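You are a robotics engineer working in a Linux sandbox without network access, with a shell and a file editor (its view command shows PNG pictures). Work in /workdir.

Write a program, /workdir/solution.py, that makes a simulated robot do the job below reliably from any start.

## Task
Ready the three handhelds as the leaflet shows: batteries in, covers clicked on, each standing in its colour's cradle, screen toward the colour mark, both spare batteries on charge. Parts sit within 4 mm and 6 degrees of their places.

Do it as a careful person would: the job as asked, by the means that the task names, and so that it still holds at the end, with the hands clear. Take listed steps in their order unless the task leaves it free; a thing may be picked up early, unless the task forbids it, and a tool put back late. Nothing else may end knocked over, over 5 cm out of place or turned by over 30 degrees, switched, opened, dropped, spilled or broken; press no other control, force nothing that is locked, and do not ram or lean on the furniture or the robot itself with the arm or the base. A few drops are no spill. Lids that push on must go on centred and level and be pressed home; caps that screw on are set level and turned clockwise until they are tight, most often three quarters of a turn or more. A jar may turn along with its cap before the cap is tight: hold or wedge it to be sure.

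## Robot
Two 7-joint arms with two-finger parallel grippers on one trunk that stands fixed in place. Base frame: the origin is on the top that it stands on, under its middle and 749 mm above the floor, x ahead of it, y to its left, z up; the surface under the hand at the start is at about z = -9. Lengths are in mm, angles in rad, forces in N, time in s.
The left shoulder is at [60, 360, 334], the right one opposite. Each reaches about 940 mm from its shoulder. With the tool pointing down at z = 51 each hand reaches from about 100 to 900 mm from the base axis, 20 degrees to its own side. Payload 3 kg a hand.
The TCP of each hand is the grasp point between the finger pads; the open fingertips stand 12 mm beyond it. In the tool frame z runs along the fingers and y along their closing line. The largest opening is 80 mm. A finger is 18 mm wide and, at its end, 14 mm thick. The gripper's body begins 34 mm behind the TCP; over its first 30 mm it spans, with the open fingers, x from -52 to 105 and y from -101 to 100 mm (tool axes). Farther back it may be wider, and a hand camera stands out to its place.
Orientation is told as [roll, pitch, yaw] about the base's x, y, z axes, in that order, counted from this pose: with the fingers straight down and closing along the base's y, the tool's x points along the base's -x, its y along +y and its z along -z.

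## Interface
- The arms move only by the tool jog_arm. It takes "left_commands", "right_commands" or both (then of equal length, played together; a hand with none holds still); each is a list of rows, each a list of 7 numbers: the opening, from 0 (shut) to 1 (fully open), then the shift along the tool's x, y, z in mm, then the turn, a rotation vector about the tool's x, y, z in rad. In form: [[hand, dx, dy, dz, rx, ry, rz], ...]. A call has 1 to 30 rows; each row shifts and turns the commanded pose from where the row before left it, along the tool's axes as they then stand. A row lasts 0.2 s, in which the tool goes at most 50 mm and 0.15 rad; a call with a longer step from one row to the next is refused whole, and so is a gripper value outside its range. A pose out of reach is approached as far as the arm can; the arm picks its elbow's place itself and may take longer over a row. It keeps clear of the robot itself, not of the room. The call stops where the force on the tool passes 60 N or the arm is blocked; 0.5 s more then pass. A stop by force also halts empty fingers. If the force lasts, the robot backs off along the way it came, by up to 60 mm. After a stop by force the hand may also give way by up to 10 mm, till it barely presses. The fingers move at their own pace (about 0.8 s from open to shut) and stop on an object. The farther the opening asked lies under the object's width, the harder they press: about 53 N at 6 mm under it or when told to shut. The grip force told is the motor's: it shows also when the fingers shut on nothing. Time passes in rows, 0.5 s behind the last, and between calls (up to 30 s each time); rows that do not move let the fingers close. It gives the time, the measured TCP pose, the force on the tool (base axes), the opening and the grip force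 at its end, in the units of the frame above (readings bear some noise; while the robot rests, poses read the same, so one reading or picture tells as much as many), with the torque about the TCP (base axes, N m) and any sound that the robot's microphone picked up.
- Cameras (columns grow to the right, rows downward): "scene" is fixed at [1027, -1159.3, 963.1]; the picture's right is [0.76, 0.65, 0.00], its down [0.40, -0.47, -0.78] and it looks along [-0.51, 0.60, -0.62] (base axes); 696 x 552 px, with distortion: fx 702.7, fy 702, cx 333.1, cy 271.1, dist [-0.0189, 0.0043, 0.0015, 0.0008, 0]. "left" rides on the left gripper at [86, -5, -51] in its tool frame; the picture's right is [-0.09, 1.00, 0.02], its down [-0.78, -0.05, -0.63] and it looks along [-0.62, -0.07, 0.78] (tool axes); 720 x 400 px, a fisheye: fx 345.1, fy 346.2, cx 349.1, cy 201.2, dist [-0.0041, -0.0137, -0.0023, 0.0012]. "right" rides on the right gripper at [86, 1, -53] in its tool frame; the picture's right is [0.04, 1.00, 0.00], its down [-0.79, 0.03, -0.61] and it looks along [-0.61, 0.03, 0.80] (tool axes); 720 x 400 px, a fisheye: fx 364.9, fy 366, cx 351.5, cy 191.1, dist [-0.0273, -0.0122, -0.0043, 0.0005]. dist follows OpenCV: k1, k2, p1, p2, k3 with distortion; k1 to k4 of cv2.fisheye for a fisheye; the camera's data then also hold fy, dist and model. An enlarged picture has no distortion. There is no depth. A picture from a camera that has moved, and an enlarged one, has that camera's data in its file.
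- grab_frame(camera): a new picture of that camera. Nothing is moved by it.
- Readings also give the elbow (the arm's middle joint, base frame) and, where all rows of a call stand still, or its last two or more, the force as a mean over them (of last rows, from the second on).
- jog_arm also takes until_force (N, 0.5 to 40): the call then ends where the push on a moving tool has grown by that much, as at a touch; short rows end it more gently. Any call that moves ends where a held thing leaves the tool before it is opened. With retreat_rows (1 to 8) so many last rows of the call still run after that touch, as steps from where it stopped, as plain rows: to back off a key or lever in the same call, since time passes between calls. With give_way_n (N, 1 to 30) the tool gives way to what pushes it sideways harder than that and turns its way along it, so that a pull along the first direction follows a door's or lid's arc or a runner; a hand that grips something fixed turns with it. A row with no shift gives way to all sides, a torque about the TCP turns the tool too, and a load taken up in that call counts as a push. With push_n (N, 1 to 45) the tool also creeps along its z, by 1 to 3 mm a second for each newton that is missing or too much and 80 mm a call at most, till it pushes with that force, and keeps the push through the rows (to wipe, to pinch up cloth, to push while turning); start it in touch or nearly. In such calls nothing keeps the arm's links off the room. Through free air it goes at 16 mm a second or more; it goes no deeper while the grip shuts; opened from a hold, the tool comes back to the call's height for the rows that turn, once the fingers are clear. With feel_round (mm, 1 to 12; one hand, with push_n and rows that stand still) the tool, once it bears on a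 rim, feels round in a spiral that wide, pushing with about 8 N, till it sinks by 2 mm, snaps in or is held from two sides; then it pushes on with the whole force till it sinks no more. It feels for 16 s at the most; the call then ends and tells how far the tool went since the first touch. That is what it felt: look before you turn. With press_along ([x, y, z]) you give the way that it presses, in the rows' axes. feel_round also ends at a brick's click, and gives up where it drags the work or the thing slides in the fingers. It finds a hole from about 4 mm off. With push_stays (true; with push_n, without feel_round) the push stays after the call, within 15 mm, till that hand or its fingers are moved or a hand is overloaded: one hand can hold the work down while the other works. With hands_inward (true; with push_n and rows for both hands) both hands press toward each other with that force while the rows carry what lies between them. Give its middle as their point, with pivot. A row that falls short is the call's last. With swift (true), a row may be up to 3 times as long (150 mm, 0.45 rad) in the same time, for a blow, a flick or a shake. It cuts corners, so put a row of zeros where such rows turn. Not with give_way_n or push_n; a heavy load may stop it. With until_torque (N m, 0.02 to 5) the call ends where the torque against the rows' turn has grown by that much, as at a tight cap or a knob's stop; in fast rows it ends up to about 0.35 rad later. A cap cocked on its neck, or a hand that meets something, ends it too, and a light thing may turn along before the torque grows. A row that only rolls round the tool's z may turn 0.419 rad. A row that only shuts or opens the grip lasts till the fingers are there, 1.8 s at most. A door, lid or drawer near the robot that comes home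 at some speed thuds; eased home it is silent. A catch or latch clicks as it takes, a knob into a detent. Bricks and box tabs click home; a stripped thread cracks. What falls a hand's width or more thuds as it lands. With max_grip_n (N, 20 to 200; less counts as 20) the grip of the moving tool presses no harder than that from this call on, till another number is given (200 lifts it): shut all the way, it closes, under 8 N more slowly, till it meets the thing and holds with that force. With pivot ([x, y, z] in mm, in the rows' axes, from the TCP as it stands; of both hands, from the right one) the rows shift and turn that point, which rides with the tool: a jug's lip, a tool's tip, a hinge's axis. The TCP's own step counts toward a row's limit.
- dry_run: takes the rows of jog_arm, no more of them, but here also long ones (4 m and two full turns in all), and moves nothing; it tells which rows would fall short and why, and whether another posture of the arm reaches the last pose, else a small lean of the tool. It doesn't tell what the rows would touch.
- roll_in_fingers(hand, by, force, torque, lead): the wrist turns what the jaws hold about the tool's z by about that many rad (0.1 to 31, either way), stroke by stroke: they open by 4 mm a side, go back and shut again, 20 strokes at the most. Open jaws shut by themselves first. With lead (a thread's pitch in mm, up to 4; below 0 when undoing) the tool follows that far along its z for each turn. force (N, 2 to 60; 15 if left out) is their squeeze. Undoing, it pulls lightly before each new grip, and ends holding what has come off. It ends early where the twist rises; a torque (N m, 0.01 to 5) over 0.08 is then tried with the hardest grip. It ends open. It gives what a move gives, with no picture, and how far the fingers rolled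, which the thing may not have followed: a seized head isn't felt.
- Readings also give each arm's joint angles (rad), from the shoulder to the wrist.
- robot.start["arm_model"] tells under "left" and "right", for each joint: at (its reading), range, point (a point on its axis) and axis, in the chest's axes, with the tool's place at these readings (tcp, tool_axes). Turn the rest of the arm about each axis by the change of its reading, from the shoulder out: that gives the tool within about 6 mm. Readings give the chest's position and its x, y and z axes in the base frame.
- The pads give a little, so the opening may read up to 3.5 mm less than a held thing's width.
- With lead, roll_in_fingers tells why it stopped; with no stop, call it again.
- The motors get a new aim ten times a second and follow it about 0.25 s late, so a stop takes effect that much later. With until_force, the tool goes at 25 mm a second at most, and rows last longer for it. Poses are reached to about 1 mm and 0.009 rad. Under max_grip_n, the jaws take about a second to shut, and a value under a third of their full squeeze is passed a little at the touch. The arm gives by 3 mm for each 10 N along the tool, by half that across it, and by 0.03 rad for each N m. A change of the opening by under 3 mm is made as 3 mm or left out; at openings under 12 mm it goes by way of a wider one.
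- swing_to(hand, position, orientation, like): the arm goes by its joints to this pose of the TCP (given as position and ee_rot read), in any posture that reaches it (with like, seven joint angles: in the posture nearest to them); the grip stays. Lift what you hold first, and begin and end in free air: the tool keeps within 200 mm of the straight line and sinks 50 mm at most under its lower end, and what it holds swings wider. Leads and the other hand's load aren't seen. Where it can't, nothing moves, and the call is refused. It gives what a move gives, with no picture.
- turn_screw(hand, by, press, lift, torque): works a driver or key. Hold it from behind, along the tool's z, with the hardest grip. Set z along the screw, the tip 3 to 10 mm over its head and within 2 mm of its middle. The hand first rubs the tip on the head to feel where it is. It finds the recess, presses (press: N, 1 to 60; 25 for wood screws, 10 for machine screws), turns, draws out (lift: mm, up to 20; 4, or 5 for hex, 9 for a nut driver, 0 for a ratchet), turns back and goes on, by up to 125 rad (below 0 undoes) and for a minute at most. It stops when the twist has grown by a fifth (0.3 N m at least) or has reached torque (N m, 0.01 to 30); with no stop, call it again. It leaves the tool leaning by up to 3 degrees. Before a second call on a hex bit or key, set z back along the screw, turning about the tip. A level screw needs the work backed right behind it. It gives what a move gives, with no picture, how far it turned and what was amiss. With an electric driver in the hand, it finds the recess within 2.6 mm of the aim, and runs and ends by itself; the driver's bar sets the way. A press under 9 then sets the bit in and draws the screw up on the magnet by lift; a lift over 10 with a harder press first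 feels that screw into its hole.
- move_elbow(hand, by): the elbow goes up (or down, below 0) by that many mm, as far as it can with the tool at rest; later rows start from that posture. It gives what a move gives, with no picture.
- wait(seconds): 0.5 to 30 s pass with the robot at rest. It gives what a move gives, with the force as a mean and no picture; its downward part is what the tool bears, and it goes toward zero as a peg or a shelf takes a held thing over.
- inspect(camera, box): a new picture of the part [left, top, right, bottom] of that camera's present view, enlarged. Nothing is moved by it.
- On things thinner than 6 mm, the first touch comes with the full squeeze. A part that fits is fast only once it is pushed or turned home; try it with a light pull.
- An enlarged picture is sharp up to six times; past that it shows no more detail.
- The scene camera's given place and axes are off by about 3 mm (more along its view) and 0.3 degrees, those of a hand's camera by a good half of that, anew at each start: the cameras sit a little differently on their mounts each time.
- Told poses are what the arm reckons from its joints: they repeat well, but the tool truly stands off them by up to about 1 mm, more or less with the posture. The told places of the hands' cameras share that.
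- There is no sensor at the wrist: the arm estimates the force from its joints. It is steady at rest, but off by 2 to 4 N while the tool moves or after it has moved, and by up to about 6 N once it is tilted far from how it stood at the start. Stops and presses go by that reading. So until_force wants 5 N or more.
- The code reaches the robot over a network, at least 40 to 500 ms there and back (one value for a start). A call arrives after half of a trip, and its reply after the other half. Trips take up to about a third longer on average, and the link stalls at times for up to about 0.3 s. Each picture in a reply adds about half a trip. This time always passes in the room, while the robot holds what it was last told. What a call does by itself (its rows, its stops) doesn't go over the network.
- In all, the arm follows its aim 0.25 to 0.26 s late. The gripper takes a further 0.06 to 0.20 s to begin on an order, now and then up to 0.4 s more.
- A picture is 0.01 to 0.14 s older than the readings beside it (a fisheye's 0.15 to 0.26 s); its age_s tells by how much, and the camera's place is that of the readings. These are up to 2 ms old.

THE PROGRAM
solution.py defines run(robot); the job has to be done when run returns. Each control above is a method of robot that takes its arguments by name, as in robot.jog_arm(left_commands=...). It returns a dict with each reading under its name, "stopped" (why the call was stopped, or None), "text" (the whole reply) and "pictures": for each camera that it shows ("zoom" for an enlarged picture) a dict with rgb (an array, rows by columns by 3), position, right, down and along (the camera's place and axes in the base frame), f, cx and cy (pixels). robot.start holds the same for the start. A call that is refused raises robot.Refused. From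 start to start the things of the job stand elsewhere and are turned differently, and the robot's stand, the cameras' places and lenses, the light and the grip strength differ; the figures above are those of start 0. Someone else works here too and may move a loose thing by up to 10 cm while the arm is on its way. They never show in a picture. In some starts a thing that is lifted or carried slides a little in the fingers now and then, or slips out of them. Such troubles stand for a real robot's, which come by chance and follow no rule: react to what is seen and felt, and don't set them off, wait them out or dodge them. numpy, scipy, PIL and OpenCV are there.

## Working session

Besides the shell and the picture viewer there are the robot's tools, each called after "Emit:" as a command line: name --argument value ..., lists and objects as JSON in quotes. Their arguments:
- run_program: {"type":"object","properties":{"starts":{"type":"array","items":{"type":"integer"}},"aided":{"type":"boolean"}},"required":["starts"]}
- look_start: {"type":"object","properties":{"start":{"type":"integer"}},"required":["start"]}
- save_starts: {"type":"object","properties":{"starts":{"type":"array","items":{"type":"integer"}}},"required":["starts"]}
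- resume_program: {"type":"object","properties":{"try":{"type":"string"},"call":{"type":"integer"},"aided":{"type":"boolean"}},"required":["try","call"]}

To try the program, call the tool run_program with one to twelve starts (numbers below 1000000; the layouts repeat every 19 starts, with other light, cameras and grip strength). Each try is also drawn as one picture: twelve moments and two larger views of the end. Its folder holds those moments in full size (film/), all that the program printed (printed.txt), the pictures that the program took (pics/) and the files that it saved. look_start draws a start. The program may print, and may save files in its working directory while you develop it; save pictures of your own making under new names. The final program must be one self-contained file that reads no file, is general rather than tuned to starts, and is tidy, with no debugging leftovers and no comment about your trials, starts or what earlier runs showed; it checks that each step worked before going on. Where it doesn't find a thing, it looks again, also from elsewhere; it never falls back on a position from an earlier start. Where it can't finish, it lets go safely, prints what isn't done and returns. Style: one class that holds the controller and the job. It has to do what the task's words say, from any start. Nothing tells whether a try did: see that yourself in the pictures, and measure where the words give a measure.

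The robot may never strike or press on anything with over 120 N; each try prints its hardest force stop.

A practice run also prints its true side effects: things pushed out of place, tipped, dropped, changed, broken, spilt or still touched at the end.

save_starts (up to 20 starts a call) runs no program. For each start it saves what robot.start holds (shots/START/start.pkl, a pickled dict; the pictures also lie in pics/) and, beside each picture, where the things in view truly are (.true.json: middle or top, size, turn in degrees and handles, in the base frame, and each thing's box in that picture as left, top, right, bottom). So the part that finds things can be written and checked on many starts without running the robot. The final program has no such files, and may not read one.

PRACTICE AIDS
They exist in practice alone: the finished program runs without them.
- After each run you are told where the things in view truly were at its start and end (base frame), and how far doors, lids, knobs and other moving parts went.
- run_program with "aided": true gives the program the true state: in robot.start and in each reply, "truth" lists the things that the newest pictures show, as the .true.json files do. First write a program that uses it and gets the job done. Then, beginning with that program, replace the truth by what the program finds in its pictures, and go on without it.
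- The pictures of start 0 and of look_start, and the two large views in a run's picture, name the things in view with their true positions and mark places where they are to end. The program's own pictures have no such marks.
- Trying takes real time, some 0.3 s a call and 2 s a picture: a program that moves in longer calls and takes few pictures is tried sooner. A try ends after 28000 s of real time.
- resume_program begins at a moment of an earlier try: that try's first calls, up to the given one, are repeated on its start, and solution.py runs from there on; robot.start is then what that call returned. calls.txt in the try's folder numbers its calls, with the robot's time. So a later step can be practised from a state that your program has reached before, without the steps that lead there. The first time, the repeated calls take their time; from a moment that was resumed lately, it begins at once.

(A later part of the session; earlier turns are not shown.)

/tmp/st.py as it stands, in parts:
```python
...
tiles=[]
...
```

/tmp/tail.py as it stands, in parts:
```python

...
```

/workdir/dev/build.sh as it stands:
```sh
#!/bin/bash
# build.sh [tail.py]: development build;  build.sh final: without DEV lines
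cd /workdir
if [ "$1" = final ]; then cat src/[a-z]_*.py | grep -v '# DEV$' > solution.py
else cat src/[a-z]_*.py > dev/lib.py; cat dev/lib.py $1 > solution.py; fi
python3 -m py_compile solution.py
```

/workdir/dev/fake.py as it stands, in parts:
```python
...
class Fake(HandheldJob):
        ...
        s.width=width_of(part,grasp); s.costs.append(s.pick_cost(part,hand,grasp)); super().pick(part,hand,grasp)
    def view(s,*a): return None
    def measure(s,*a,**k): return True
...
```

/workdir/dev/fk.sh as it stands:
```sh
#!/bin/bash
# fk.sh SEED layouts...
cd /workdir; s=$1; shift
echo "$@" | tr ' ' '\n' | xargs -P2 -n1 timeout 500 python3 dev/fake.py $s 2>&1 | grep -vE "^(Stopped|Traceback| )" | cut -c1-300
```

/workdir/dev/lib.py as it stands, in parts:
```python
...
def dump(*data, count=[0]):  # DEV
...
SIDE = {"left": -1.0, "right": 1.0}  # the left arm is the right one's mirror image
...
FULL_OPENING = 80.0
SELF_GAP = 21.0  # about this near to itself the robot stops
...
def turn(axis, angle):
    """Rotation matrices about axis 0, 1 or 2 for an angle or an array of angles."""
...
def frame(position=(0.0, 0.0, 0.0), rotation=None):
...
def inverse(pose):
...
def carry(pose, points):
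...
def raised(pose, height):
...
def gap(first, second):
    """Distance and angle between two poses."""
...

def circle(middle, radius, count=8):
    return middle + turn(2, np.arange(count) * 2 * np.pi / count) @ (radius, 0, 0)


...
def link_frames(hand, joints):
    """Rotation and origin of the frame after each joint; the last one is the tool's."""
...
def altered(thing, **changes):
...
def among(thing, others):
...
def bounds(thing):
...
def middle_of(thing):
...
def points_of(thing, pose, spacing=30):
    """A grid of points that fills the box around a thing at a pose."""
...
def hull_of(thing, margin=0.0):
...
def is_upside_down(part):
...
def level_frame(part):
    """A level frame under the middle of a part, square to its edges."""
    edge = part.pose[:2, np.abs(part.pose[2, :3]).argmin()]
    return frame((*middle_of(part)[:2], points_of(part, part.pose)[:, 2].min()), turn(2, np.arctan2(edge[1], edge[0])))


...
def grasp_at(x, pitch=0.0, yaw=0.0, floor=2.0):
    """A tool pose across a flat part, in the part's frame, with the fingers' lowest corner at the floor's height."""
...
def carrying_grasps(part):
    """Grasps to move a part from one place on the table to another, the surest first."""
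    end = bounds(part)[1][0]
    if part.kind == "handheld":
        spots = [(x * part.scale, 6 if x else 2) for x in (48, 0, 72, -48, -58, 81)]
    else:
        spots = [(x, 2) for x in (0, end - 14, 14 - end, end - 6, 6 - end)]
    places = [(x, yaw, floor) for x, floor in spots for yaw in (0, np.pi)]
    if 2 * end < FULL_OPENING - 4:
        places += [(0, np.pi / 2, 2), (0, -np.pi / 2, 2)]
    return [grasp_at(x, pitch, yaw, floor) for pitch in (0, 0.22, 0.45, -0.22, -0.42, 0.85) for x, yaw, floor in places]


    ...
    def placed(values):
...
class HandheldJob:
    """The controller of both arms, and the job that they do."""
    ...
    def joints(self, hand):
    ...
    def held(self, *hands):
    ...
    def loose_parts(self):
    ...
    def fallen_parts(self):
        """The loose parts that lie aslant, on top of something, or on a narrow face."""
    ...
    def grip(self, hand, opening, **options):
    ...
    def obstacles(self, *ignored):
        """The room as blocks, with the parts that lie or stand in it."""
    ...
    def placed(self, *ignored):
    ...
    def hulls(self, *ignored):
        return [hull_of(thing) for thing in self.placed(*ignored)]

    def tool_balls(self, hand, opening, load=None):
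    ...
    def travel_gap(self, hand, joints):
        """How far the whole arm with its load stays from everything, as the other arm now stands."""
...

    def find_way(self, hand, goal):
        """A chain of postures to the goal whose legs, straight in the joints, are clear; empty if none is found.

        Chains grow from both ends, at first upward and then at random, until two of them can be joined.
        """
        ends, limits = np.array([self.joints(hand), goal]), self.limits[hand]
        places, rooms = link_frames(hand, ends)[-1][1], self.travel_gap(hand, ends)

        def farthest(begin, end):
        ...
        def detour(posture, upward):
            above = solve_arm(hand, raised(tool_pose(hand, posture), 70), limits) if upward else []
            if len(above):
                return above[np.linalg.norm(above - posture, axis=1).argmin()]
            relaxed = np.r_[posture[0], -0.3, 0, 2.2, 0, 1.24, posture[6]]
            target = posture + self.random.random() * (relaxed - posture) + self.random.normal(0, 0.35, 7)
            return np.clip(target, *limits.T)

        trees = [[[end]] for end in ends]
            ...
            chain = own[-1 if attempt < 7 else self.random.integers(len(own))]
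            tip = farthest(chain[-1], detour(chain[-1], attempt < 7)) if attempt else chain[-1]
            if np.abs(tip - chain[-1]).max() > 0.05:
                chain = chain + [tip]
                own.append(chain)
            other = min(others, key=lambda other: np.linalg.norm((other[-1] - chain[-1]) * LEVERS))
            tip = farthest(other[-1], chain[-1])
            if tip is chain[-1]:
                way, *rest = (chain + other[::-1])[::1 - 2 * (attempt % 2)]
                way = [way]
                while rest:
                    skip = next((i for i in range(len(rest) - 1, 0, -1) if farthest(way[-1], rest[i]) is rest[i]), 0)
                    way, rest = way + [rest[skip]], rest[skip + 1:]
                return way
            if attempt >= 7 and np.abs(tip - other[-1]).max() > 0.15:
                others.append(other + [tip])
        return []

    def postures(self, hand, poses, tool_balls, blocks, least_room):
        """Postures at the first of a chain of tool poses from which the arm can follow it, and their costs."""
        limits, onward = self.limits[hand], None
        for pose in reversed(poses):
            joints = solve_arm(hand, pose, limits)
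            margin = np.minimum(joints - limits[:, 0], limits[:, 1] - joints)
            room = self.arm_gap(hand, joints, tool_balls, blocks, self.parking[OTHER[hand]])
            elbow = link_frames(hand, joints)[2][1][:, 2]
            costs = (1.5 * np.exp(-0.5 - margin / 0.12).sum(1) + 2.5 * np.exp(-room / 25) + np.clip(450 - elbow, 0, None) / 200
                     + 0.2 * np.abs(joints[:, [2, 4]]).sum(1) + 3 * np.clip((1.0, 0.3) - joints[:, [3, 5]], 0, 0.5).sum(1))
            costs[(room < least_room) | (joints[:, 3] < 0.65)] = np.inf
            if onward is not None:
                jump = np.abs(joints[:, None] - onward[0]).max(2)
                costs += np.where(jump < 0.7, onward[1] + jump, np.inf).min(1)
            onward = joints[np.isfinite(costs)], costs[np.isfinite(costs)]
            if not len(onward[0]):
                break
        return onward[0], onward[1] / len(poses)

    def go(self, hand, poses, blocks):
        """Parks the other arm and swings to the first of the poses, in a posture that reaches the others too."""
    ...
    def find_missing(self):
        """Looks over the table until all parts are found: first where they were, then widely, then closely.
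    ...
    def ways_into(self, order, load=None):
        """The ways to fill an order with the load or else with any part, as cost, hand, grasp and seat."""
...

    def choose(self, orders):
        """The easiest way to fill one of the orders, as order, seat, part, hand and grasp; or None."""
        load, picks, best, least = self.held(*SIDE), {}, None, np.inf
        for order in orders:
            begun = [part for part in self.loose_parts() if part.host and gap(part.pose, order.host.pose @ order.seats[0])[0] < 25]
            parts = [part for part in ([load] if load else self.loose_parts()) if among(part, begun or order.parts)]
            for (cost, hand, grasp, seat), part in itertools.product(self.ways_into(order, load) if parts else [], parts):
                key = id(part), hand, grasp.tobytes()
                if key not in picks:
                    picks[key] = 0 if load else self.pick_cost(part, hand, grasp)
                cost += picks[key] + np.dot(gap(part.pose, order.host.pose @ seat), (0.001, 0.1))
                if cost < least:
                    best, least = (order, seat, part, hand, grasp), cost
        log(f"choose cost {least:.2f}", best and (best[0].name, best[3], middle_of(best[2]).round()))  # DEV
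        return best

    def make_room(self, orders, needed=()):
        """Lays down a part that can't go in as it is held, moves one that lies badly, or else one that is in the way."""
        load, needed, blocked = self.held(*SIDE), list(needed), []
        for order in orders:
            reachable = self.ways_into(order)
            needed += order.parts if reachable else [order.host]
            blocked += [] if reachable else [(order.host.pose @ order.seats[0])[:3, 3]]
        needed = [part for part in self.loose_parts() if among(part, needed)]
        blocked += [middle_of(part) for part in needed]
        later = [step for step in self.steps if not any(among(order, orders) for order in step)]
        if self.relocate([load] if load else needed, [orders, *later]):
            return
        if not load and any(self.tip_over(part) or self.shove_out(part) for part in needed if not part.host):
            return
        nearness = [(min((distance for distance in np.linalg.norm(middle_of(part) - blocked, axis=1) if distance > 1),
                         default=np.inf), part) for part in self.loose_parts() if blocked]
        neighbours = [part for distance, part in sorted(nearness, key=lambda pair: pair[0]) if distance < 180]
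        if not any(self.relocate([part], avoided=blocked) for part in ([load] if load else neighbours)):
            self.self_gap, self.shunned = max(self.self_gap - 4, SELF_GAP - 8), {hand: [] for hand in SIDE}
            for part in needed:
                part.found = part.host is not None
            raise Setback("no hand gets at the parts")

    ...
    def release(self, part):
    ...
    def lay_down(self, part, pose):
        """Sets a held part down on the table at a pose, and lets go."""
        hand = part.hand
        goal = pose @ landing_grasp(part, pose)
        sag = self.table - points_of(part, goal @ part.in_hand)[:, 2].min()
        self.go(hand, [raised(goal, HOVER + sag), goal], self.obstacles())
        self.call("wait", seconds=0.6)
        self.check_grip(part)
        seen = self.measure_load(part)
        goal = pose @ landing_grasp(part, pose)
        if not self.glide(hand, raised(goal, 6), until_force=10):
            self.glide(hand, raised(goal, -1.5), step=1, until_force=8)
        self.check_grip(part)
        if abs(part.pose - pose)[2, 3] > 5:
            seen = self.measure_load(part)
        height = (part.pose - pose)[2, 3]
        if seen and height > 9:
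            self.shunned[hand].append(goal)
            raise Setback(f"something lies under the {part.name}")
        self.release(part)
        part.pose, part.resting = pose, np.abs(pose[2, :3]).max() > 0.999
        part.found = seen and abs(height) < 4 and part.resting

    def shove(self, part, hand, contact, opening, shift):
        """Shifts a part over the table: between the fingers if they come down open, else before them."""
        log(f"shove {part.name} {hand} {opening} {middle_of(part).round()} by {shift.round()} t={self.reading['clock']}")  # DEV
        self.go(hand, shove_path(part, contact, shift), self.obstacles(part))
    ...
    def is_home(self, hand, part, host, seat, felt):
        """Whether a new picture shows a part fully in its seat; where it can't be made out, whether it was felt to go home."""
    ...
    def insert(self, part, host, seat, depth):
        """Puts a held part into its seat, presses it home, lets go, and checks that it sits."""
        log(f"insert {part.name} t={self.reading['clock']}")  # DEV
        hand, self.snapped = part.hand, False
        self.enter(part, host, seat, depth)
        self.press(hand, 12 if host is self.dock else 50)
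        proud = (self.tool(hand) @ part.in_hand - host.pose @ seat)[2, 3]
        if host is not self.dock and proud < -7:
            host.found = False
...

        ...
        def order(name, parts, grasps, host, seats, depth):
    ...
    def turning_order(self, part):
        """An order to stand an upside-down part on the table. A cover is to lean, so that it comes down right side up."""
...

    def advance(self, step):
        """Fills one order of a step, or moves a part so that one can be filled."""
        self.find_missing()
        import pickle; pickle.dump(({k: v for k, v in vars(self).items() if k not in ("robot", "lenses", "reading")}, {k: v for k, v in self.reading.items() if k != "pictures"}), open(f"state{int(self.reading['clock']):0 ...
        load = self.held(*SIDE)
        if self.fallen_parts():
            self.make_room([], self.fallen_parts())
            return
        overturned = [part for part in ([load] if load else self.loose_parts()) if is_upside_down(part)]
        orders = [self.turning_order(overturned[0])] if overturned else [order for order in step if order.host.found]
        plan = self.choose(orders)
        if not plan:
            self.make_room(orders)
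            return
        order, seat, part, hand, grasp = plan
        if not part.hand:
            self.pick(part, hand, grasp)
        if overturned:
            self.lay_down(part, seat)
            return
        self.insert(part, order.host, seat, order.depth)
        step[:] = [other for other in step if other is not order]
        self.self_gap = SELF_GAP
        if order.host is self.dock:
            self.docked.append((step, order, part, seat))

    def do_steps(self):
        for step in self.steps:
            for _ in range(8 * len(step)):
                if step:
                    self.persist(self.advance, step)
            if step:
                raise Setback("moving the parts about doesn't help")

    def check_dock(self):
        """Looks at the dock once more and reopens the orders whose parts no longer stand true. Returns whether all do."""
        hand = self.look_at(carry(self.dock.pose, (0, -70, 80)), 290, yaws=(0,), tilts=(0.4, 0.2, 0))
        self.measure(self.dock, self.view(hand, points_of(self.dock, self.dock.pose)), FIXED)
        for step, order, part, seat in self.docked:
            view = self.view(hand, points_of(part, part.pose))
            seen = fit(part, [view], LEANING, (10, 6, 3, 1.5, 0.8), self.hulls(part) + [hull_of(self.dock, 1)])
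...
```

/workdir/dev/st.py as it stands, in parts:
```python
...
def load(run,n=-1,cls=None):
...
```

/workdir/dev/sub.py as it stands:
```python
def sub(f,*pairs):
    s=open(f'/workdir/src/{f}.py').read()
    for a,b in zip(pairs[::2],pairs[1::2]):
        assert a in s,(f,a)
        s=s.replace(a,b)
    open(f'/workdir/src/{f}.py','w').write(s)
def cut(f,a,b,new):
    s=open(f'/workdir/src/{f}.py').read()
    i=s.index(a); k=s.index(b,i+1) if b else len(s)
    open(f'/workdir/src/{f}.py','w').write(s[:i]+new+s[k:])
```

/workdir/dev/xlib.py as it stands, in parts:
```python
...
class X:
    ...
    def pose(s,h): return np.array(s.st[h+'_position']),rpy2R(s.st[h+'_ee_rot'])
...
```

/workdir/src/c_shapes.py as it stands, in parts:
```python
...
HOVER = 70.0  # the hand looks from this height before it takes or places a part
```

```bash
cd /workdir && python3 - <<'E'
exec(open('dev/sub.py').read())
sub('f_arm','''        return [hull_of(thing) for thing in self.placed(*ignored)]
''','''        """The things as one block each; in full detail while a part may lie on top of another."""
        pieces = blocks_of if self.fallen_parts() else lambda thing: [hull_of(thing)]
        return [piece for thing in self.placed(*ignored) for piece in pieces(thing)]
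''')
sub('e_things','''    return frame((*middle_of(part)[:2], points_of(part, part.pose)[:, 2].min()), turn(2, np.arctan2(edge[1], edge[0])))
''','''    height = np.ptp(bounds(part), axis=0)[np.abs(part.pose[2, :3]).argmax()]
    return raised(frame(middle_of(part), turn(2, np.arctan2(edge[1], edge[0]))), -height / 2)
''','''    return [grasp_at(x, pitch, yaw, floor) for pitch in (0, 0.22,''','''    if not part.resting:
        places += [(x, yaw, 4.5 + 1.3 * floor) for x, yaw, floor in places]
    return [grasp_at(x, pitch, yaw, floor) for pitch in (0, 0.22,''')
sub('h_plan','''            begun = [part for part in self.loose_parts() if part.host and gap(part.pose, order.host.pose @ order.seats[0])[0] < 25]
            parts = [part for part in ([load] if load else self.loose_parts()) if among(part, begun or order.parts)]
''','''            parts = [part for part in ([load] if load else self.loose_parts()) if among(part, self.candidates(order))]
''','''    def choose(''','''    def candidates(self, order):
        """The parts that may fill an order: all of their kind, unless one sits half in the seat already."""
        seat = order.host.pose @ order.seats[0]
        return [part for part in self.loose_parts() if part.host and gap(part.pose, seat)[0] < 25] or order.parts

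    def choose(''','needed += order.parts if reachable','needed += self.candidates(order) if reachable')
E
dev/build.sh; cat > /tmp/t2.py <<'E'
import sys; sys.path.insert(0,'/workdir/dev')
from st import *
import time
class J(HandheldJob):
    def pick(s,part,hand,grasp): print('PICK',part.name,hand,grasp[:3,3].round(),grasp[:3,2].round(2))
    def lay_down(s,*a): pass
    def shove(s,part,hand,c,o,shift): print('SHOVE',part.name,hand,o,shift.round())
for run,n in eval(sys.argv[1]):
    j=load(run,n,J); t=time.time(); print(run,n,[(p.name,middle_of(p).round()) for p in j.fallen_parts()],end=' ')
    try: j.make_room([],j.fallen_parts()) if j.fallen_parts() else print()
    except Setback as e: print(e)
    print(round(time.time()-t))
E
python3 /tmp/t2.py "[('032_start78',1),('032_start78',3),('032_start78',5),('032_start78',7),('028_start12',-8)]"
```

```text
032_start78 1 [('battery', array([189., -43.,  23.]))] PICK battery left [14.  0. 22.] [-0.43  0.   -0.9 ]
15
032_start78 3 [('battery', array([412., 281.,  23.]))] PICK battery right [22.  0. 19.] [ 0.  0. -1.]
11
032_start78 5 [('battery', array([227., 199.,  23.]))] PICK battery right [ 0.  0. 21.] [ 0.22 -0.   -0.98]
12
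032_start78 7 [('battery', array([409., 236.,  18.]))] PICK battery right [ 0.  0. 21.] [-0.22  0.   -0.98]
11
028_start12 -8 [] 
0
```

```bash
cd /workdir && python3 - <<'E'
exec(open('dev/sub.py').read())
sub('i_handle','''        self.release(part)
        part.host = host
        if not self.is_home(hand, part, host, seat, abs(proud) < 2.5) or''','''        self.release(part)
        self.secure(hand, part, host, seat, abs(proud) < 2.5)

    def secure(self, hand, part, host, seat, felt):
        """Checks a part in its seat with the hand that hovers over it, and presses on it if it isn't home."""
        part.host = host
        if not self.is_home(hand, part, host, seat, felt) or''','presses it home, lets go, and checks that it sits."""','presses it home and lets go."""')
cut('j_job','    def advance','    def do_steps','''    def advance(self, step):
        """Fills one order of a step, or moves a part so that one can be filled."""
        self.find_missing()
        import pickle; pickle.dump(({k: v for k, v in vars(self).items() if k not in ("robot", "lenses", "reading")}, {k: v for k, v in self.reading.items() if k != "pictures"}), open(f"state{int(self.reading['clock']):04d}.pkl", "wb"))  # DEV
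        load = self.held(*SIDE)
        if self.fallen_parts():
            if load or not self.press_in_fallen(step):
                self.make_room([], self.fallen_parts())
            return
        overturned = [part for part in ([load] if load else self.loose_parts()) if is_upside_down(part)]
        orders = [self.turning_order(overturned[0])] if overturned else [order for order in step if order.host.found]
        plan = self.choose(orders)
        if not plan:
            self.make_room(orders)
            return
        order, seat, part, hand, grasp = plan
        if not part.hand:
            self.pick(part, hand, grasp)
        if overturned:
            self.lay_down(part, seat)
        else:
            self.insert(part, order.host, seat, order.depth)
            self.tick_off(step, order, part, seat)

    def press_in_fallen(self, step):
        """Presses home a part that has fallen squarely into a seat of this step. Returns whether there was one."""
        for part, order in itertools.product(self.fallen_parts(), step):
            seats = [seat for seat in order.seats if order.host.found and among(part, order.parts)
                     and lies_over(part.pose, order.host.pose @ seat)]
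            ways = self.ways_into(altered(order, seats=seats)) if seats else []
            if ways:
                _, hand, grasp, seat = min(ways, key=lambda way: way[0])
                goal = order.host.pose @ seat @ grasp
                self.go(hand, [raised(goal, HOVER), goal], self.obstacles(part, order.host))
                self.grip(hand, FULL_OPENING, rest=2)
                self.snapped = False
                self.secure(hand, part, order.host, seat, False)
                self.tick_off(step, order, part, seat)
                return True
        return False

    def tick_off(self, step, order, part, seat):
        step[:] = [other for other in step if other is not order]
        self.self_gap = SELF_GAP
        if order.host is self.dock:
            self.docked.append((step, order, part, seat))

''')
sub('d_geom','''def circle(''','''def lies_over(pose, other):
    return np.linalg.norm((pose - other)[:2, 3]) < 5 and gap(pose, other)[1] < 0.3


def circle(''')
E
dev/build.sh
```

```text
(no output)
```

Emit:
run_program --starts '[78,90,91,92,93,97,100,102,113,114,115,116]'

```text
start 78: the program ran to its end; ended at 778 s after 449 calls; force stops 2, the hardest at 70 N; side effects: none; picture: runs/033_start78/film.png
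truly, at the start (base frame, mm): red handheld middle [218.0, -123.0, 11.0], turned 83.0 degrees; battery middle [237.0, -614.0, 3.0], turned -142.0 degrees; yellow handheld middle [296.0, -333.0, 11.0], turned -6.0 degrees; battery middle [147.0, -510.0, 3.0], turned -123.0 degrees; blue handheld middle [197.0, -46.0, 11.0], turned -97.0 degrees; battery middle [236.0, -494.0, 3.0], turned -117.0 degrees; battery middle [296.0, 302.0, 3.0], turned -140.0 degrees; battery middle [142.0, -226.0, 3.0], turned 30.0 degrees; battery cover middle [326.0, 111.0, 4.0], turned 50.0 degrees; battery cover middle [458.0, -496.0, 4.0], turned 167.0 degrees; battery cover middle [142.0, 99.0, 4.0], turned 58.0 degrees; leaflet middle [605.0, -30.0, 131.0], turned -96.0 degrees
truly, at the end (base frame, mm): red handheld middle [415.0, -4.0, 88.0], turned 87.0 degrees; yellow handheld middle [409.0, -96.0, 88.0], turned 87.0 degrees; battery middle [395.0, -324.0, 37.0], turned 87.0 degrees; blue handheld middle [405.0, -187.0, 88.0], turned 87.0 degrees; battery middle [399.0, -262.0, 37.0], turned 87.0 degrees; battery cover middle [422.0, -4.0, 76.0], turned 87.0 degrees; battery cover middle [417.0, -96.0, 76.0], turned -93.0 degrees; battery cover middle [413.0, -187.0, 76.0], turned -93.0 degrees

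start 90: the program ran to its end; ended at 774 s after 465 calls; force stops 0; side effects: none; picture: runs/033_start90/film.png
truly, at the start (base frame, mm): red handheld middle [248.0, 383.0, 12.0], turned 99.0 degrees; battery middle [199.0, 490.0, 4.0], turned 119.0 degrees; yellow handheld middle [54.0, 143.0, 12.0], turned 121.0 degrees; battery middle [248.0, 83.0, 4.0], turned -42.0 degrees; blue handheld middle [244.0, 298.0, 12.0], turned -75.0 degrees; battery middle [106.0, -35.0, 4.0], turned -66.0 degrees; battery middle [212.0, -135.0, 4.0], turned 168.0 degrees; battery middle [286.0, -44.0, 4.0], turned -158.0 degrees; battery cover middle [397.0, -99.0, 5.0], turned -40.0 degrees; battery cover middle [364.0, 643.0, 5.0], turned 124.0 degrees; battery cover middle [79.0, 564.0, 5.0], turned 34.0 degrees; leaflet middle [559.0, 310.0, 141.0], turned -90.0 degrees
truly, at the end (base frame, mm): red handheld middle [387.0, 448.0, 93.0], turned 90.0 degrees; battery middle [386.0, 113.0, 40.0], turned -90.0 degrees; yellow handheld middle [387.0, 353.0, 93.0], turned 90.0 degrees; blue handheld middle [388.0, 256.0, 93.0], turned 90.0 degrees; battery middle [386.0, 177.0, 40.0], turned -90.0 degrees; battery cover middle [395.0, 353.0, 80.0], turned -90.0 degrees; battery cover middle [395.0, 448.0, 80.0], turned 90.0 degrees; battery cover middle [396.0, 256.0, 80.0], turned -90.0 degrees

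start 91: the program ran to its end; ended at 815 s after 436 calls; force stops 0; side effects: none; picture: runs/033_start91/film.png
truly, at the start (base frame, mm): red handheld middle [248.0, 15.0, 5.0], turned -104.0 degrees; battery middle [350.0, 391.0, -3.0], turned -150.0 degrees; yellow handheld middle [247.0, 258.0, 5.0], turned -85.0 degrees; battery middle [348.0, -223.0, -3.0], turned -32.0 degrees; blue handheld middle [182.0, 125.0, 5.0], turned -84.0 degrees; battery middle [200.0, -115.0, -3.0], turned 128.0 degrees; battery middle [476.0, -207.0, -3.0], turned 149.0 degrees; battery middle [173.0, 595.0, -3.0], turned -107.0 degrees; battery cover middle [310.0, 120.0, -2.0], turned -162.0 degrees; battery cover middle [236.0, 418.0, -2.0], turned -7.0 degrees; battery cover middle [353.0, -101.0, -2.0], turned -179.0 degrees; leaflet middle [682.0, 250.0, 119.0], turned -84.0 degrees
truly, at the end (base frame, mm): red handheld middle [419.0, 292.0, 82.0], turned 90.0 degrees; battery middle [416.0, 33.0, 32.0], turned 90.0 degrees; yellow handheld middle [420.0, 201.0, 82.0], turned 90.0 degrees; blue handheld middle [420.0, 110.0, 82.0], turned 90.0 degrees; battery middle [416.0, -27.0, 32.0], turned 90.0 degrees; battery cover middle [427.0, 110.0, 70.0], turned 90.0 degrees

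start 92: the program ran to its end; ended at 958 s after 466 calls; force stops 1, the hardest at 73 N; side effects: none; picture: runs/033_start92/film.png
truly, at the start (base frame, mm): red handheld middle [143.0, 217.0, 13.0], turned -89.0 degrees; battery middle [108.0, -187.0, 5.0], turned -163.0 degrees; yellow handheld middle [214.0, 83.0, 13.0], turned 67.0 degrees; battery middle [287.0, -135.0, 5.0], turned -47.0 degrees; blue handheld middle [135.0, -41.0, 13.0], turned 99.0 degrees; battery middle [-14.0, -216.0, 5.0], turned -4.0 degrees; battery middle [464.0, -234.0, 5.0], turned -9.0 degrees; battery middle [366.0, -212.0, 5.0], turned -121.0 degrees; battery cover middle [394.0, 298.0, 6.0], turned -117.0 degrees; battery cover middle [254.0, 294.0, 6.0], turned 55.0 degrees; battery cover middle [321.0, 465.0, 6.0], turned -171.0 degrees; leaflet middle [611.0, 66.0, 131.0], turned -89.0 degrees
truly, at the end (base frame, mm): red handheld middle [409.0, 200.0, 86.0], turned 83.0 degrees; battery middle [370.0, -100.0, 38.0], turned 83.0 degrees; yellow handheld middle [399.0, 114.0, 86.0], turned 83.0 degrees; blue handheld middle [389.0, 29.0, 86.0], turned 83.0 degrees; battery middle [377.0, -43.0, 38.0], turned 83.0 degrees; battery cover middle [395.0, 28.0, 75.0], turned 83.0 degrees

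start 93: the program ran to its end; ended at 1073 s after 590 calls; force stops 0; side effects: none; picture: runs/033_start93/film.png
truly, at the start (base frame, mm): red handheld middle [290.0, 53.0, 6.0], turned -98.0 degrees; battery middle [392.0, 326.0, -2.0], turned -146.0 degrees; yellow handheld middle [209.0, -139.0, 6.0], turned -157.0 degrees; battery middle [275.0, -307.0, -2.0], turned -75.0 degrees; blue handheld middle [267.0, 175.0, 6.0], turned -119.0 degrees; battery middle [495.0, -204.0, -2.0], turned 13.0 degrees; battery middle [128.0, 33.0, -2.0], turned 36.0 degrees; battery middle [183.0, -333.0, -2.0], turned 54.0 degrees; battery cover middle [200.0, 501.0, -1.0], turned 99.0 degrees; battery cover middle [458.0, -287.0, -1.0], turned 84.0 degrees; leaflet middle [614.0, 90.0, 128.0], turned -96.0 degrees
truly, at the end (base frame, mm): red handheld middle [406.0, 210.0, 83.0], turned 94.0 degrees; yellow handheld middle [412.0, 119.0, 83.0], turned 94.0 degrees; blue handheld middle [418.0, 29.0, 83.0], turned 93.0 degrees; battery middle [424.0, -108.0, 33.0], turned -86.0 degrees; battery middle [420.0, -48.0, 33.0], turned -85.0 degrees; battery cover middle [413.0, 210.0, 71.0], turned -86.0 degrees; battery cover middle [425.0, 29.0, 71.0], turned -87.0 degrees; battery cover middle [419.0, 120.0, 71.0], turned -86.0 degrees

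start 97: the program ran to its end; ended at 843 s after 528 calls; force stops 1, the hardest at 80 N; side effects: none; picture: runs/033_start97/film.png
truly, at the start (base frame, mm): red handheld middle [218.0, -123.0, 11.0], turned 83.0 degrees; battery middle [237.0, -614.0, 3.0], turned -142.0 degrees; yellow handheld middle [296.0, -333.0, 11.0], turned -6.0 degrees; battery middle [147.0, -510.0, 3.0], turned -123.0 degrees; blue handheld middle [197.0, -46.0, 11.0], turned -97.0 degrees; battery middle [236.0, -494.0, 3.0], turned -117.0 degrees; battery middle [296.0, 302.0, 3.0], turned -140.0 degrees; battery middle [142.0, -226.0, 3.0], turned 30.0 degrees; battery cover middle [326.0, 111.0, 4.0], turned 50.0 degrees; battery cover middle [458.0, -496.0, 4.0], turned 167.0 degrees; battery cover middle [142.0, 99.0, 4.0], turned 58.0 degrees; leaflet middle [605.0, -30.0, 131.0], turned -96.0 degrees
truly, at the end (base frame, mm): red handheld middle [216.0, -123.0, 11.0], turned 83.0 degrees; yellow handheld middle [295.0, -333.0, 11.0], turned -6.0 degrees; battery middle [147.0, -510.0, 3.0], turned -123.0 degrees; blue handheld middle [196.0, -47.0, 11.0], turned -97.0 degrees; battery middle [294.0, -345.0, 15.0], turned -6.0 degrees; battery middle [142.0, -226.0, 3.0], turned 30.0 degrees; battery cover middle [228.0, -125.0, 18.0], turned 83.0 degrees; battery cover middle [767.0, 403.0, 4.0], turned -27.0 degrees; battery cover middle [185.0, -45.0, 18.0], turned 83.0 degrees
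Stopped, as no hand gets at the parts. Not done: the yellow handheld's cover, the red handheld in its cradle, the yellow handheld in its cradle, the blue handheld in its cradle, a spare battery, a spare battery.

start 100: the program ran to its end; ended at 684 s after 430 calls; force stops 0; side effects: none; picture: runs/033_start100/film.png
truly, at the start (base frame, mm): red handheld middle [128.0, 23.0, 8.0], turned -12.0 degrees; battery middle [262.0, -308.0, 0.0], turned 77.0 degrees; yellow handheld middle [265.0, 8.0, 8.0], turned 130.0 degrees; battery middle [456.0, -416.0, 0.0], turned 154.0 degrees; blue handheld middle [296.0, -176.0, 8.0], turned -100.0 degrees; battery middle [294.0, 207.0, 0.0], turned -27.0 degrees; battery middle [511.0, -286.0, 0.0], turned -47.0 degrees; battery middle [313.0, -472.0, 0.0], turned 78.0 degrees; battery cover middle [357.0, -402.0, 1.0], turned -14.0 degrees; battery cover middle [298.0, 315.0, 1.0], turned 37.0 degrees; battery cover middle [420.0, 293.0, 1.0], turned -57.0 degrees; leaflet middle [644.0, 99.0, 137.0], turned -93.0 degrees
truly, at the end (base frame, mm): red handheld middle [445.0, 113.0, 81.0], turned 88.0 degrees; battery middle [433.0, -136.0, 33.0], turned -92.0 degrees; yellow handheld middle [442.0, 25.0, 81.0], turned 88.0 degrees; blue handheld middle [438.0, -63.0, 81.0], turned 88.0 degrees; battery middle [430.0, -194.0, 33.0], turned -92.0 degrees; battery cover middle [445.0, -63.0, 70.0], turned 88.0 degrees

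start 102: the program ran to its end; ended at 890 s after 432 calls; force stops 0; side effects: none; picture: runs/033_start102/film.png
truly, at the start (base frame, mm): red handheld middle [194.0, 233.0, 12.0], turned -88.0 degrees; battery middle [256.0, 37.0, 4.0], turned -176.0 degrees; yellow handheld middle [257.0, 486.0, 12.0], turned -73.0 degrees; battery middle [393.0, 593.0, 4.0], turned 39.0 degrees; blue handheld middle [255.0, 359.0, 12.0], turned -91.0 degrees; battery middle [123.0, 121.0, 4.0], turned 66.0 degrees; battery middle [208.0, 693.0, 4.0], turned -85.0 degrees; battery middle [121.0, 533.0, 4.0], turned -33.0 degrees; battery cover middle [304.0, -142.0, 4.0], turned 49.0 degrees; battery cover middle [517.0, 49.0, 4.0], turned -9.0 degrees; battery cover middle [153.0, -54.0, 4.0], turned 158.0 degrees
truly, at the end (base frame, mm): red handheld middle [408.0, 466.0, 89.0], turned 89.0 degrees; yellow handheld middle [406.0, 374.0, 89.0], turned 89.0 degrees; blue handheld middle [404.0, 282.0, 89.0], turned 89.0 degrees; battery middle [398.0, 204.0, 39.0], turned 89.0 degrees; battery middle [397.0, 143.0, 39.0], turned 89.0 degrees; battery cover middle [411.0, 281.0, 78.0], turned -91.0 degrees

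start 113: the program ran to its end; ended at 814 s after 487 calls; force stops 0; side effects: none; picture: runs/033_start113/film.png
truly, at the start (base frame, mm): red handheld middle [244.0, 321.0, 11.0], turned 142.0 degrees; battery middle [152.0, 646.0, 3.0], turned 88.0 degrees; yellow handheld middle [256.0, 85.0, 11.0], turned 114.0 degrees; battery middle [97.0, 47.0, 3.0], turned 107.0 degrees; blue handheld middle [283.0, 210.0, 11.0], turned -77.0 degrees; battery middle [231.0, -189.0, 3.0], turned 138.0 degrees; battery middle [107.0, 244.0, 3.0], turned 167.0 degrees; battery middle [301.0, -98.0, 3.0], turned -151.0 degrees; battery cover middle [386.0, -198.0, 4.0], turned -76.0 degrees; battery cover middle [244.0, 520.0, 4.0], turned -62.0 degrees; battery cover middle [88.0, -195.0, 4.0], turned 145.0 degrees; leaflet middle [586.0, 239.0, 120.0], turned -92.0 degrees
truly, at the end (base frame, mm): red handheld middle [391.0, 353.0, 83.0], turned 95.0 degrees; yellow handheld middle [399.0, 267.0, 83.0], turned 95.0 degrees; battery middle [412.0, 109.0, 36.0], turned -84.0 degrees; blue handheld middle [408.0, 181.0, 83.0], turned 95.0 degrees; battery middle [417.0, 52.0, 36.0], turned -85.0 degrees; battery cover middle [406.0, 268.0, 72.0], turned -85.0 degrees; battery cover middle [398.0, 353.0, 72.0], turned 95.0 degrees; battery cover middle [414.0, 182.0, 72.0], turned -85.0 degrees

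start 114: the program ran to its end; ended at 687 s after 434 calls; force stops 0; side effects: none; picture: runs/033_start114/film.png
truly, at the start (base frame, mm): red handheld middle [411.0, -348.0, 6.0], turned -58.0 degrees; battery middle [388.0, -506.0, -2.0], turned 132.0 degrees; yellow handheld middle [236.0, -224.0, 6.0], turned -26.0 degrees; battery middle [640.0, -433.0, -2.0], turned -71.0 degrees; blue handheld middle [268.0, -464.0, 6.0], turned -114.0 degrees; battery middle [596.0, -549.0, -2.0], turned 39.0 degrees; battery middle [123.0, 83.0, -2.0], turned 132.0 degrees; battery middle [485.0, -533.0, -2.0], turned -34.0 degrees; battery cover middle [493.0, -624.0, -2.0], turned 21.0 degrees; battery cover middle [209.0, -92.0, -2.0], turned -60.0 degrees; battery cover middle [130.0, -210.0, -2.0], turned 148.0 degrees; leaflet middle [544.0, 58.0, 129.0], turned -34.0 degrees
truly, at the end (base frame, mm): red handheld middle [353.0, -75.0, 83.0], turned 130.0 degrees; battery middle [518.0, -275.0, 32.0], turned -49.0 degrees; yellow handheld middle [412.0, -145.0, 83.0], turned 130.0 degrees; blue handheld middle [471.0, -214.0, 83.0], turned 130.0 degrees; battery middle [558.0, -321.0, 32.0], turned 131.0 degrees; battery cover middle [476.0, -209.0, 71.0], turned -50.0 degrees; battery cover middle [417.0, -140.0, 71.0], turned 130.0 degrees; battery cover middle [359.0, -70.0, 71.0], turned -50.0 degrees

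start 115: the program ran to its end; ended at 875 s after 507 calls; force stops 0; side effects: none; picture: runs/033_start115/film.png
truly, at the start (base frame, mm): red handheld middle [301.0, -186.0, 8.0], turned 89.0 degrees; battery middle [255.0, -102.0, -1.0], turned 44.0 degrees; yellow handheld middle [280.0, 11.0, 8.0], turned -74.0 degrees; battery middle [325.0, -399.0, -1.0], turned 36.0 degrees; blue handheld middle [248.0, -274.0, 8.0], turned 83.0 degrees; battery middle [437.0, -641.0, -1.0], turned 16.0 degrees; battery middle [454.0, -522.0, -1.0], turned 26.0 degrees; battery middle [403.0, 219.0, -1.0], turned 124.0 degrees; battery cover middle [132.0, 219.0, 0.0], turned 101.0 degrees; battery cover middle [112.0, 70.0, 0.0], turned 59.0 degrees; battery cover middle [362.0, -522.0, 0.0], turned -166.0 degrees; leaflet middle [629.0, -261.0, 125.0], turned -79.0 degrees
truly, at the end (base frame, mm): red handheld middle [421.0, 7.0, 89.0], turned 93.0 degrees; yellow handheld middle [425.0, -90.0, 89.0], turned 92.0 degrees; battery middle [433.0, -331.0, 36.0], turned -88.0 degrees; blue handheld middle [430.0, -186.0, 89.0], turned 93.0 degrees; battery middle [431.0, -266.0, 36.0], turned -88.0 degrees; battery cover middle [437.0, -185.0, 76.0], turned 93.0 degrees; battery cover middle [428.0, 7.0, 76.0], turned 93.0 degrees; battery cover middle [433.0, -89.0, 76.0], turned -88.0 degrees

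start 116: the program ran to its end; ended at 920 s after 428 calls; force stops 0; side effects: none; picture: runs/033_start116/film.png
truly, at the start (base frame, mm): red handheld middle [218.0, -123.0, 11.0], turned 83.0 degrees; battery middle [238.0, -614.0, 3.0], turned -142.0 degrees; yellow handheld middle [296.0, -333.0, 11.0], turned -6.0 degrees; battery middle [147.0, -510.0, 3.0], turned -123.0 degrees; blue handheld middle [197.0, -46.0, 11.0], turned -97.0 degrees; battery middle [236.0, -494.0, 3.0], turned -117.0 degrees; battery middle [296.0, 302.0, 3.0], turned -140.0 degrees; battery middle [142.0, -226.0, 3.0], turned 30.0 degrees; battery cover middle [326.0, 111.0, 4.0], turned 50.0 degrees; battery cover middle [458.0, -496.0, 4.0], turned 167.0 degrees; battery cover middle [142.0, 99.0, 4.0], turned 58.0 degrees; leaflet middle [605.0, -30.0, 131.0], turned -96.0 degrees
truly, at the end (base frame, mm): red handheld middle [415.0, -4.0, 88.0], turned 87.0 degrees; yellow handheld middle [410.0, -96.0, 88.0], turned 87.0 degrees; battery middle [395.0, -323.0, 37.0], turned 87.0 degrees; blue handheld middle [405.0, -187.0, 88.0], turned 87.0 degrees; battery middle [399.0, -262.0, 37.0], turned -93.0 degrees; battery cover middle [417.0, -96.0, 76.0], turned -93.0 degrees; battery cover middle [412.0, -187.0, 76.0], turned -93.0 degrees
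```

```bash
cd /workdir; grep -h SETBACK runs/033*/log.txt | sort | uniq -c; for s in 78 92 97; do echo == $s; grep -B1 -A1 "passed its limit" runs/033_start$s/log.txt | tr -s ' ' | cut -c1-130; done; grep -B7 -A3 "held thing left" runs/033_start97/log.txt | tr -s ' ' | cut -c1-130; grep -h "held thing left" runs/0{21,25,29,30,32,33}*/log.txt | awk '{print $2, $3}' | sort | uniq -c
```

```text
      5 SETBACK no hand gets at the parts
      1 SETBACK something lies under the battery
      1 SETBACK the cover can't be taken as planned
      2 SETBACK the cover or a part near it has been moved
      1 SETBACK the fingers missed the battery
      2 SETBACK the left arm was stopped on its way
      1 SETBACK the red handheld doesn't lie as expected
      2 SETBACK the right arm was stopped on its way
== 78
 in [-0.04 0.69 7.01] [-2.2 0.7 -0.1]
 t=88.2 jog_arm ['stopped in row 2 (right hand): the force on the tool passed its limit at 70 N (the readings are from after the s
 press [ 0.5 1.5 -7.5] [-2.3 1.8 4.7] False
--
 in [-0.03 0.66 6.58] [-2.1 -0.9 2.9]
 t=139.8 jog_arm ['stopped in row 4 (right hand): the force on the tool passed its limit at 61 N (the readings are from after the 
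 press [ 1. -0.1 -6.5] [-1.5 0.2 -1.7] False
== 92
 in [ 0.25 -0.48 5.6 ] [ 0.4 -0.3 -2.7]
 t=169.5 jog_arm ['stopped in row 2 (left hand): the force on the tool passed its limit at 73 N (the readings are from after the s
 press [ 0.3 -0.6 -7.7] [-1.5 2.2 2.1] False
== 97
 in [-0.41 0.34 2.52] [-1.4 0.6 -2. ]
 t=142.5 jog_arm ['stopped in row 3 (right hand): the force on the tool passed its limit at 80 N (the readings are from after the 
 press [-0.1 -0.2 -4.9] [-1.5 0.4 0.8] False
 home [-0.75 0.34 1.08] tilt 8 sup 0.99 cov 1.00 [15]
choose cost 2.48 ("the red handheld's cover", 'left', array([327., 112., 3.]))
pick cover left t=187.1
 see cover d [-0.19 1.19 -0.6 ] r [ 0. 0. -2.] sup 1.00 cov 1.00 [16]
 lower [ 0.5 0.21 -0.02] [ 1. 4. -2.]
 grip 50.2 of 50.6 [0.27 0.17 0.26] [-2.2 0.8 1.4]
insert cover t=208.4
 t=209.8 swing_to ['stopped (left hand): the held thing left the tool; the commanded pose is now the measured one']
 posture off [1.23 0.32 0.01 2.35 0. 0.47 1.11] [ 0.63 0.14 0.21 2.72 -0.08 0.29 0.35]
SETBACK the left arm was stopped on its way
search scene [320. 57. -4.]
--
 see cover d [ 0.22 -0.27 -0.23] r [ 0. -5. 1.] sup 1.00 cov 0.71 [29]
choose cost 4.17 ("the yellow handheld's cover", 'left', array([362., 193., 3.]))
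pick cover left t=320.5
 see cover d [-1.45 0.65 -0.24] r [0. 0. 3.] sup 1.00 cov 1.00 [30]
 lower [-0.49 0.33 -0.38] [ 2. -1. -2.]
 grip 50.2 of 50.6 [-0.15 -0.13 -0.18] [-1. 1.3 1.6]
insert cover t=340.8
 t=343.0 swing_to ['heard: thud', 'stopped (left hand): the held thing left the tool; the commanded pose is now the measured one']
 posture off [ 0.04 -0.18 0.07 1.8 0.55 1.59 -1.97] [ 0.05 -0.12 0.22 2.36 0.41 0.87 -1.9 ]
SETBACK the left arm was stopped on its way
search scene [528. 191. -4.]
     14 jog_arm ['stopped
      8 swing_to ['heard:
     10 swing_to ['stopped
```

```bash
cd /workdir && sed -n 70,90p dev/fake.py; python3 - <<'E'
s=open('/workdir/dev/fake.py').read()
if 'def find_way' not in s:
    s=s.replace("    def view(s,*a): return None","""    def find_way(s,hand,goal):
        if os.environ.get('WAYS') and s.held(hand):
            s.nw=getattr(s,'nw',0)+1
            pickle.dump(({k:v for k,v in vars(s).items() if k not in ('robot','lenses','reading')},{k:v for k,v in s.reading.items() if k!='pictures'},hand,goal),open(f'/tmp/ways/{s.i}_{s.nw}.pkl','wb'))
        return super().find_way(hand,goal)
    def view(s,*a): return None""")
    open('/workdir/dev/fake.py','w').write(s)
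E
mkdir -p /tmp/ways; WAYS=1 dev/fk.sh 0 0 1 2 4 6 7 9 12 14 16 | cut -c1-100
cat > dev/ways.py <<'E'
import sys,os; os.environ['OMP_NUM_THREADS']=os.environ['OPENBLAS_NUM_THREADS']='1'; sys.path.insert(0,'/workdir/dev')
from st import *
import time
from multiprocessing import Pool
def one(f):
    v,r,hand,goal=pickle.load(open(f,'rb')); j=HandheldJob.__new__(HandheldJob); vars(j).update(v); j.reading=r
    t=time.time(); w=j.find_way(hand,goal); t=time.time()-t
    if not w: return f[10:-4],0,0,0,0,t,None
    Q=np.vstack([np.linspace(a,b,15) for a,b in zip(w,w[1:])]); P=link_frames(hand,Q)[-1][1]
    L=carry(inverse(j.dock.pose),P)
    return f[10:-4],len(w)-1,P[:,2].max()-max(P[0,2],P[-1,2]),np.linalg.norm(np.diff(P,axis=0),axis=1).sum()-np.linalg.norm(P[0]-P[-1]),L[:,0].max(),t,j.held(hand).kind
with Pool(2) as p: R=p.map(one,sorted(glob.glob('/tmp/ways/*.pkl')))
A=np.array([r[1:6] for r in R]); print(len(A),'legs',np.bincount(A[:,0].astype(int)))
for k,n in enumerate(('extra height','extra length','dock x','time'),1): print(n,np.percentile(A[:,k],(50,75,90,95,100)).round(1))
E
python3 dev/ways.py
```

```text
                if s.room_around(p,q.pose)>8: p.pose=q.pose; break
if __name__=='__main__':
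  seed=int(sys.argv[1])
  for i in map(int,sys.argv[2:]):
    class R: start=truth.start(i); Refused=KeyboardInterrupt
    j=Fake(R); j.setup(i,seed); t=time.time(); j.run()
    print(i,f"{time.time()-t:.0f}s left {sum(map(len,j.steps))} maxpick {max(j.costs,default=0):.1f}",' '.join(j.events),[(p.name,middle_of(p).round()[:2].tolist()) for p in j.loose_parts()],flush=True)
0 28s left 0 maxpick 3.1 rblu rcov rred []
1 86s left 0 maxpick 2.8 rbat rcov DRAGcov ryel rred rblu []
2 91s left 0 maxpick 3.3 rred rblu ryel SB:no_clear_way rbat []
4 72s left 0 maxpick 2.8 rcov rblu ryel rred rbat []
6 58s left 0 maxpick 2.9 rcov rcov rblu ryel rbat []
7 63s left 0 maxpick 1.3 rred ryel rblu rcov []
9 45s left 0 maxpick 3.2 rcov rcov rblu rred []
12 45s left 0 maxpick 3.0 rred rcov ryel rblu []
14 47s left 0 maxpick 2.4 rred rcov rblu ryel rbat []
16 74s left 0 maxpick 3.1 rred rblu rbat rbat []
153 legs [ 0 87 36 28  2]
extra height [  9.4 133.8 239.5 388.1 889.3]
extra length [  48.8  248.5  686.9 1127.9 3266.1]
dock x [  6.4  40.2 132.6 185.2 257.9]
time [ 0.   0.2  0.3  0.5 26.9]
```

```bash
cd /workdir && python3 - <<'E'
exec(open('dev/sub.py').read())
sub('f_arm','''                way, *rest = (chain + other[::-1])[::1 - 2 * (attempt % 2)]
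                way = [way]
                while rest:
                    skip = next((i for i in range(len(rest) - 1, 0, -1) if farthest(way[-1], rest[i]) is rest[i]), 0)
                    way, rest = way + [rest[skip]], rest[skip + 1:]
                return way
''','''                way = (chain + other[::-1])[::1 - 2 * (attempt % 2)]
                return self.shorten(hand, way, lambda begin, end: farthest(begin, end) is end)
''','''    def postures(''','''    def shorten(self, hand, way, is_clear):
        """Drops, moves and adds postures of a way wherever that keeps the tool lower and nearer to the straight line."""
        def length(way):
            path = np.vstack([np.linspace(*leg, 9) for leg in zip(way, way[1:])])
            steps = np.diff(link_frames(hand, path)[-1][1], axis=0) * (1, 1, 2), 60 * np.diff(path, axis=0)
            return sum(np.linalg.norm(step, axis=1).sum() for step in steps) + 25 * len(way)

        least = length(way)
        for _ in range(200 * min(len(way) - 1, 4)):
            first, last = sorted(self.random.choice(len(way), 2, replace=False))
            middle, via = (way[first] + way[last]) / 2, way[self.random.integers(first + 1, max(last, first + 2))]
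            via = via + self.random.random() * (middle - via) + self.random.normal(0, 0.25 * self.random.random(), 7)
            stretch = [way[first], np.clip(via, *self.limits[hand].T), way[last]][::1 + (self.random.random() < 0.1)]
            other = way[:first] + stretch + way[last + 1:]
            if length(other) < least - 3 and all(map(is_clear, stretch, stretch[1:])):
                way, least = other, length(other)
        return way

    def postures(''')
E
dev/build.sh; python3 dev/ways.py
```

```text
153 legs [ 0 77 62 11  3]
extra height [  0.    3.   23.1  53.4 834.3]
extra length [   9.7   26.6   79.   124.4 1950.4]
dock x [-10.9   7.3  47.1  85.1 188.5]
time [ 0.   1.   2.2  2.9 29.5]
```

```bash
cd /workdir && grep -c "def shorten" src/f_arm.py && cat >> dev/ways.py <<'E'
for r in sorted(R,key=lambda r:-r[3])[:5]:
    v,rd,hand,goal=pickle.load(open(f'/tmp/ways/{r[0]}.pkl','rb')); print(r[0],np.round(r[1:6]),r[6],hand,np.round(rd[hand+'_joint angles'],2),goal.round(2))
E
python3 dev/ways.py
```

```text
1
153 legs [ 0 77 62 11  3]
extra height [  0.    3.   23.1  53.4 834.3]
extra length [   9.7   26.6   79.   124.4 1950.4]
dock x [-10.9   7.3  47.1  85.1 188.5]
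time [ 0.   1.1  2.3  3.  30.9]
16_14 [   4.  834. 1950. -124.   31.] battery left [-0.47 -0.72  2.24  2.19  1.17  0.51 -0.73] [-1.13 -0.49  2.5   2.31  1.03  0.37 -1.08]
14_16 [  4. 249. 458. 189.   4.] battery left [-2.    0.17  0.37  2.68  1.13  0.72  0.48] [-0.75 -0.6   1.61  2.68 -2.16  0.15 -3.11]
7_15 [  2. 213. 315.  87.   3.] battery left [-0.58  0.38 -0.27  2.37 -0.52  1.14 -0.38] [ 0.01  0.29  0.34  2.28  0.14  1.26 -2.87]
0_2 [  3.  48. 286. -40.   3.] battery left [ 1.91  0.33 -0.72  2.58 -2.54 -0.38  1.38] [ 0.41  0.9   0.97  1.88 -0.96  0.91 -3.3 ]
7_14 [  4. 132. 229.  63.   3.] battery left [-0.67  0.16 -0.43  2.74 -0.04  1.12 -0.1 ] [ 0.01  0.36  0.46  2.2   0.15  1.26 -2.76]
```

```bash
cd /workdir && python3 - <<'E'
exec(open('dev/sub.py').read())
sub('f_arm','''            target = posture + self.random.random() * (relaxed - posture) + self.random.normal(0, 0.35, 7)
            return np.clip(target, *limits.T)
''','''            change = self.random.random() * (relaxed - posture) + self.random.normal(0, 0.35, 7)
            return np.clip(posture + change * self.random.choice((0.3, 1)), *limits.T)
''')
E
dev/build.sh; python3 dev/ways.py; cat > /tmp/t3.py <<'E'
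import sys; sys.path.insert(0,'/workdir/dev')
from st import *
v,r,hand,goal=pickle.load(open('/tmp/ways/16_14.pkl','rb')); j=HandheldJob.__new__(HandheldJob); vars(j).update(v); j.reading=r
P=np.linspace(j.joints(hand),goal,8); print(j.travel_gap(hand,P).round()); print(link_frames(hand,P)[-1][1].round()[[0,3,7]])
E
python3 /tmp/t3.py
```

```text
153 legs [ 1 77 60 13  2]
extra height [  0.    3.   20.8  44.5 249.4]
extra length [  9.6  25.4  74.5 112.5 457.5]
dock x [-11.7   7.2  47.1  86.7 188.5]
time [ 0.   1.   2.1  3.  22.9]
14_16 [  4. 249. 458. 189.   4.] battery left [-2.    0.17  0.37  2.68  1.13  0.72  0.48] [-0.75 -0.6   1.61  2.68 -2.16  0.15 -3.11]
6_16 [  2. 170. 380.  91.   4.] battery left [ 0.65  0.36 -1.4   2.91  1.76  1.18  0.29] [ 0.64  0.53  0.03  1.88  0.46  1.31 -2.64]
7_15 [  3. 161. 240. 119.   3.] battery left [-0.58  0.38 -0.27  2.37 -0.52  1.14 -0.38] [ 0.01  0.29  0.34  2.28  0.14  1.26 -2.87]
7_14 [  4. 132. 229.  63.   3.] battery left [-0.67  0.16 -0.43  2.74 -0.04  1.12 -0.1 ] [ 0.01  0.36  0.46  2.2   0.15  1.26 -2.76]
16_9 [  3.   0. 216.   7.   1.] handheld left [-0.23 -0.33  1.33  2.63 -2.78 -0.41  0.41] [-0.72  0.66  1.33  2.13 -0.25  1.48 -2.41]
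[-16. -46. -61. -54. -29.  -4.  24.  39.]
[[ -13. -203.   86.]
 [  93. -190.   80.]
 [ 217. -152.   86.]]
```

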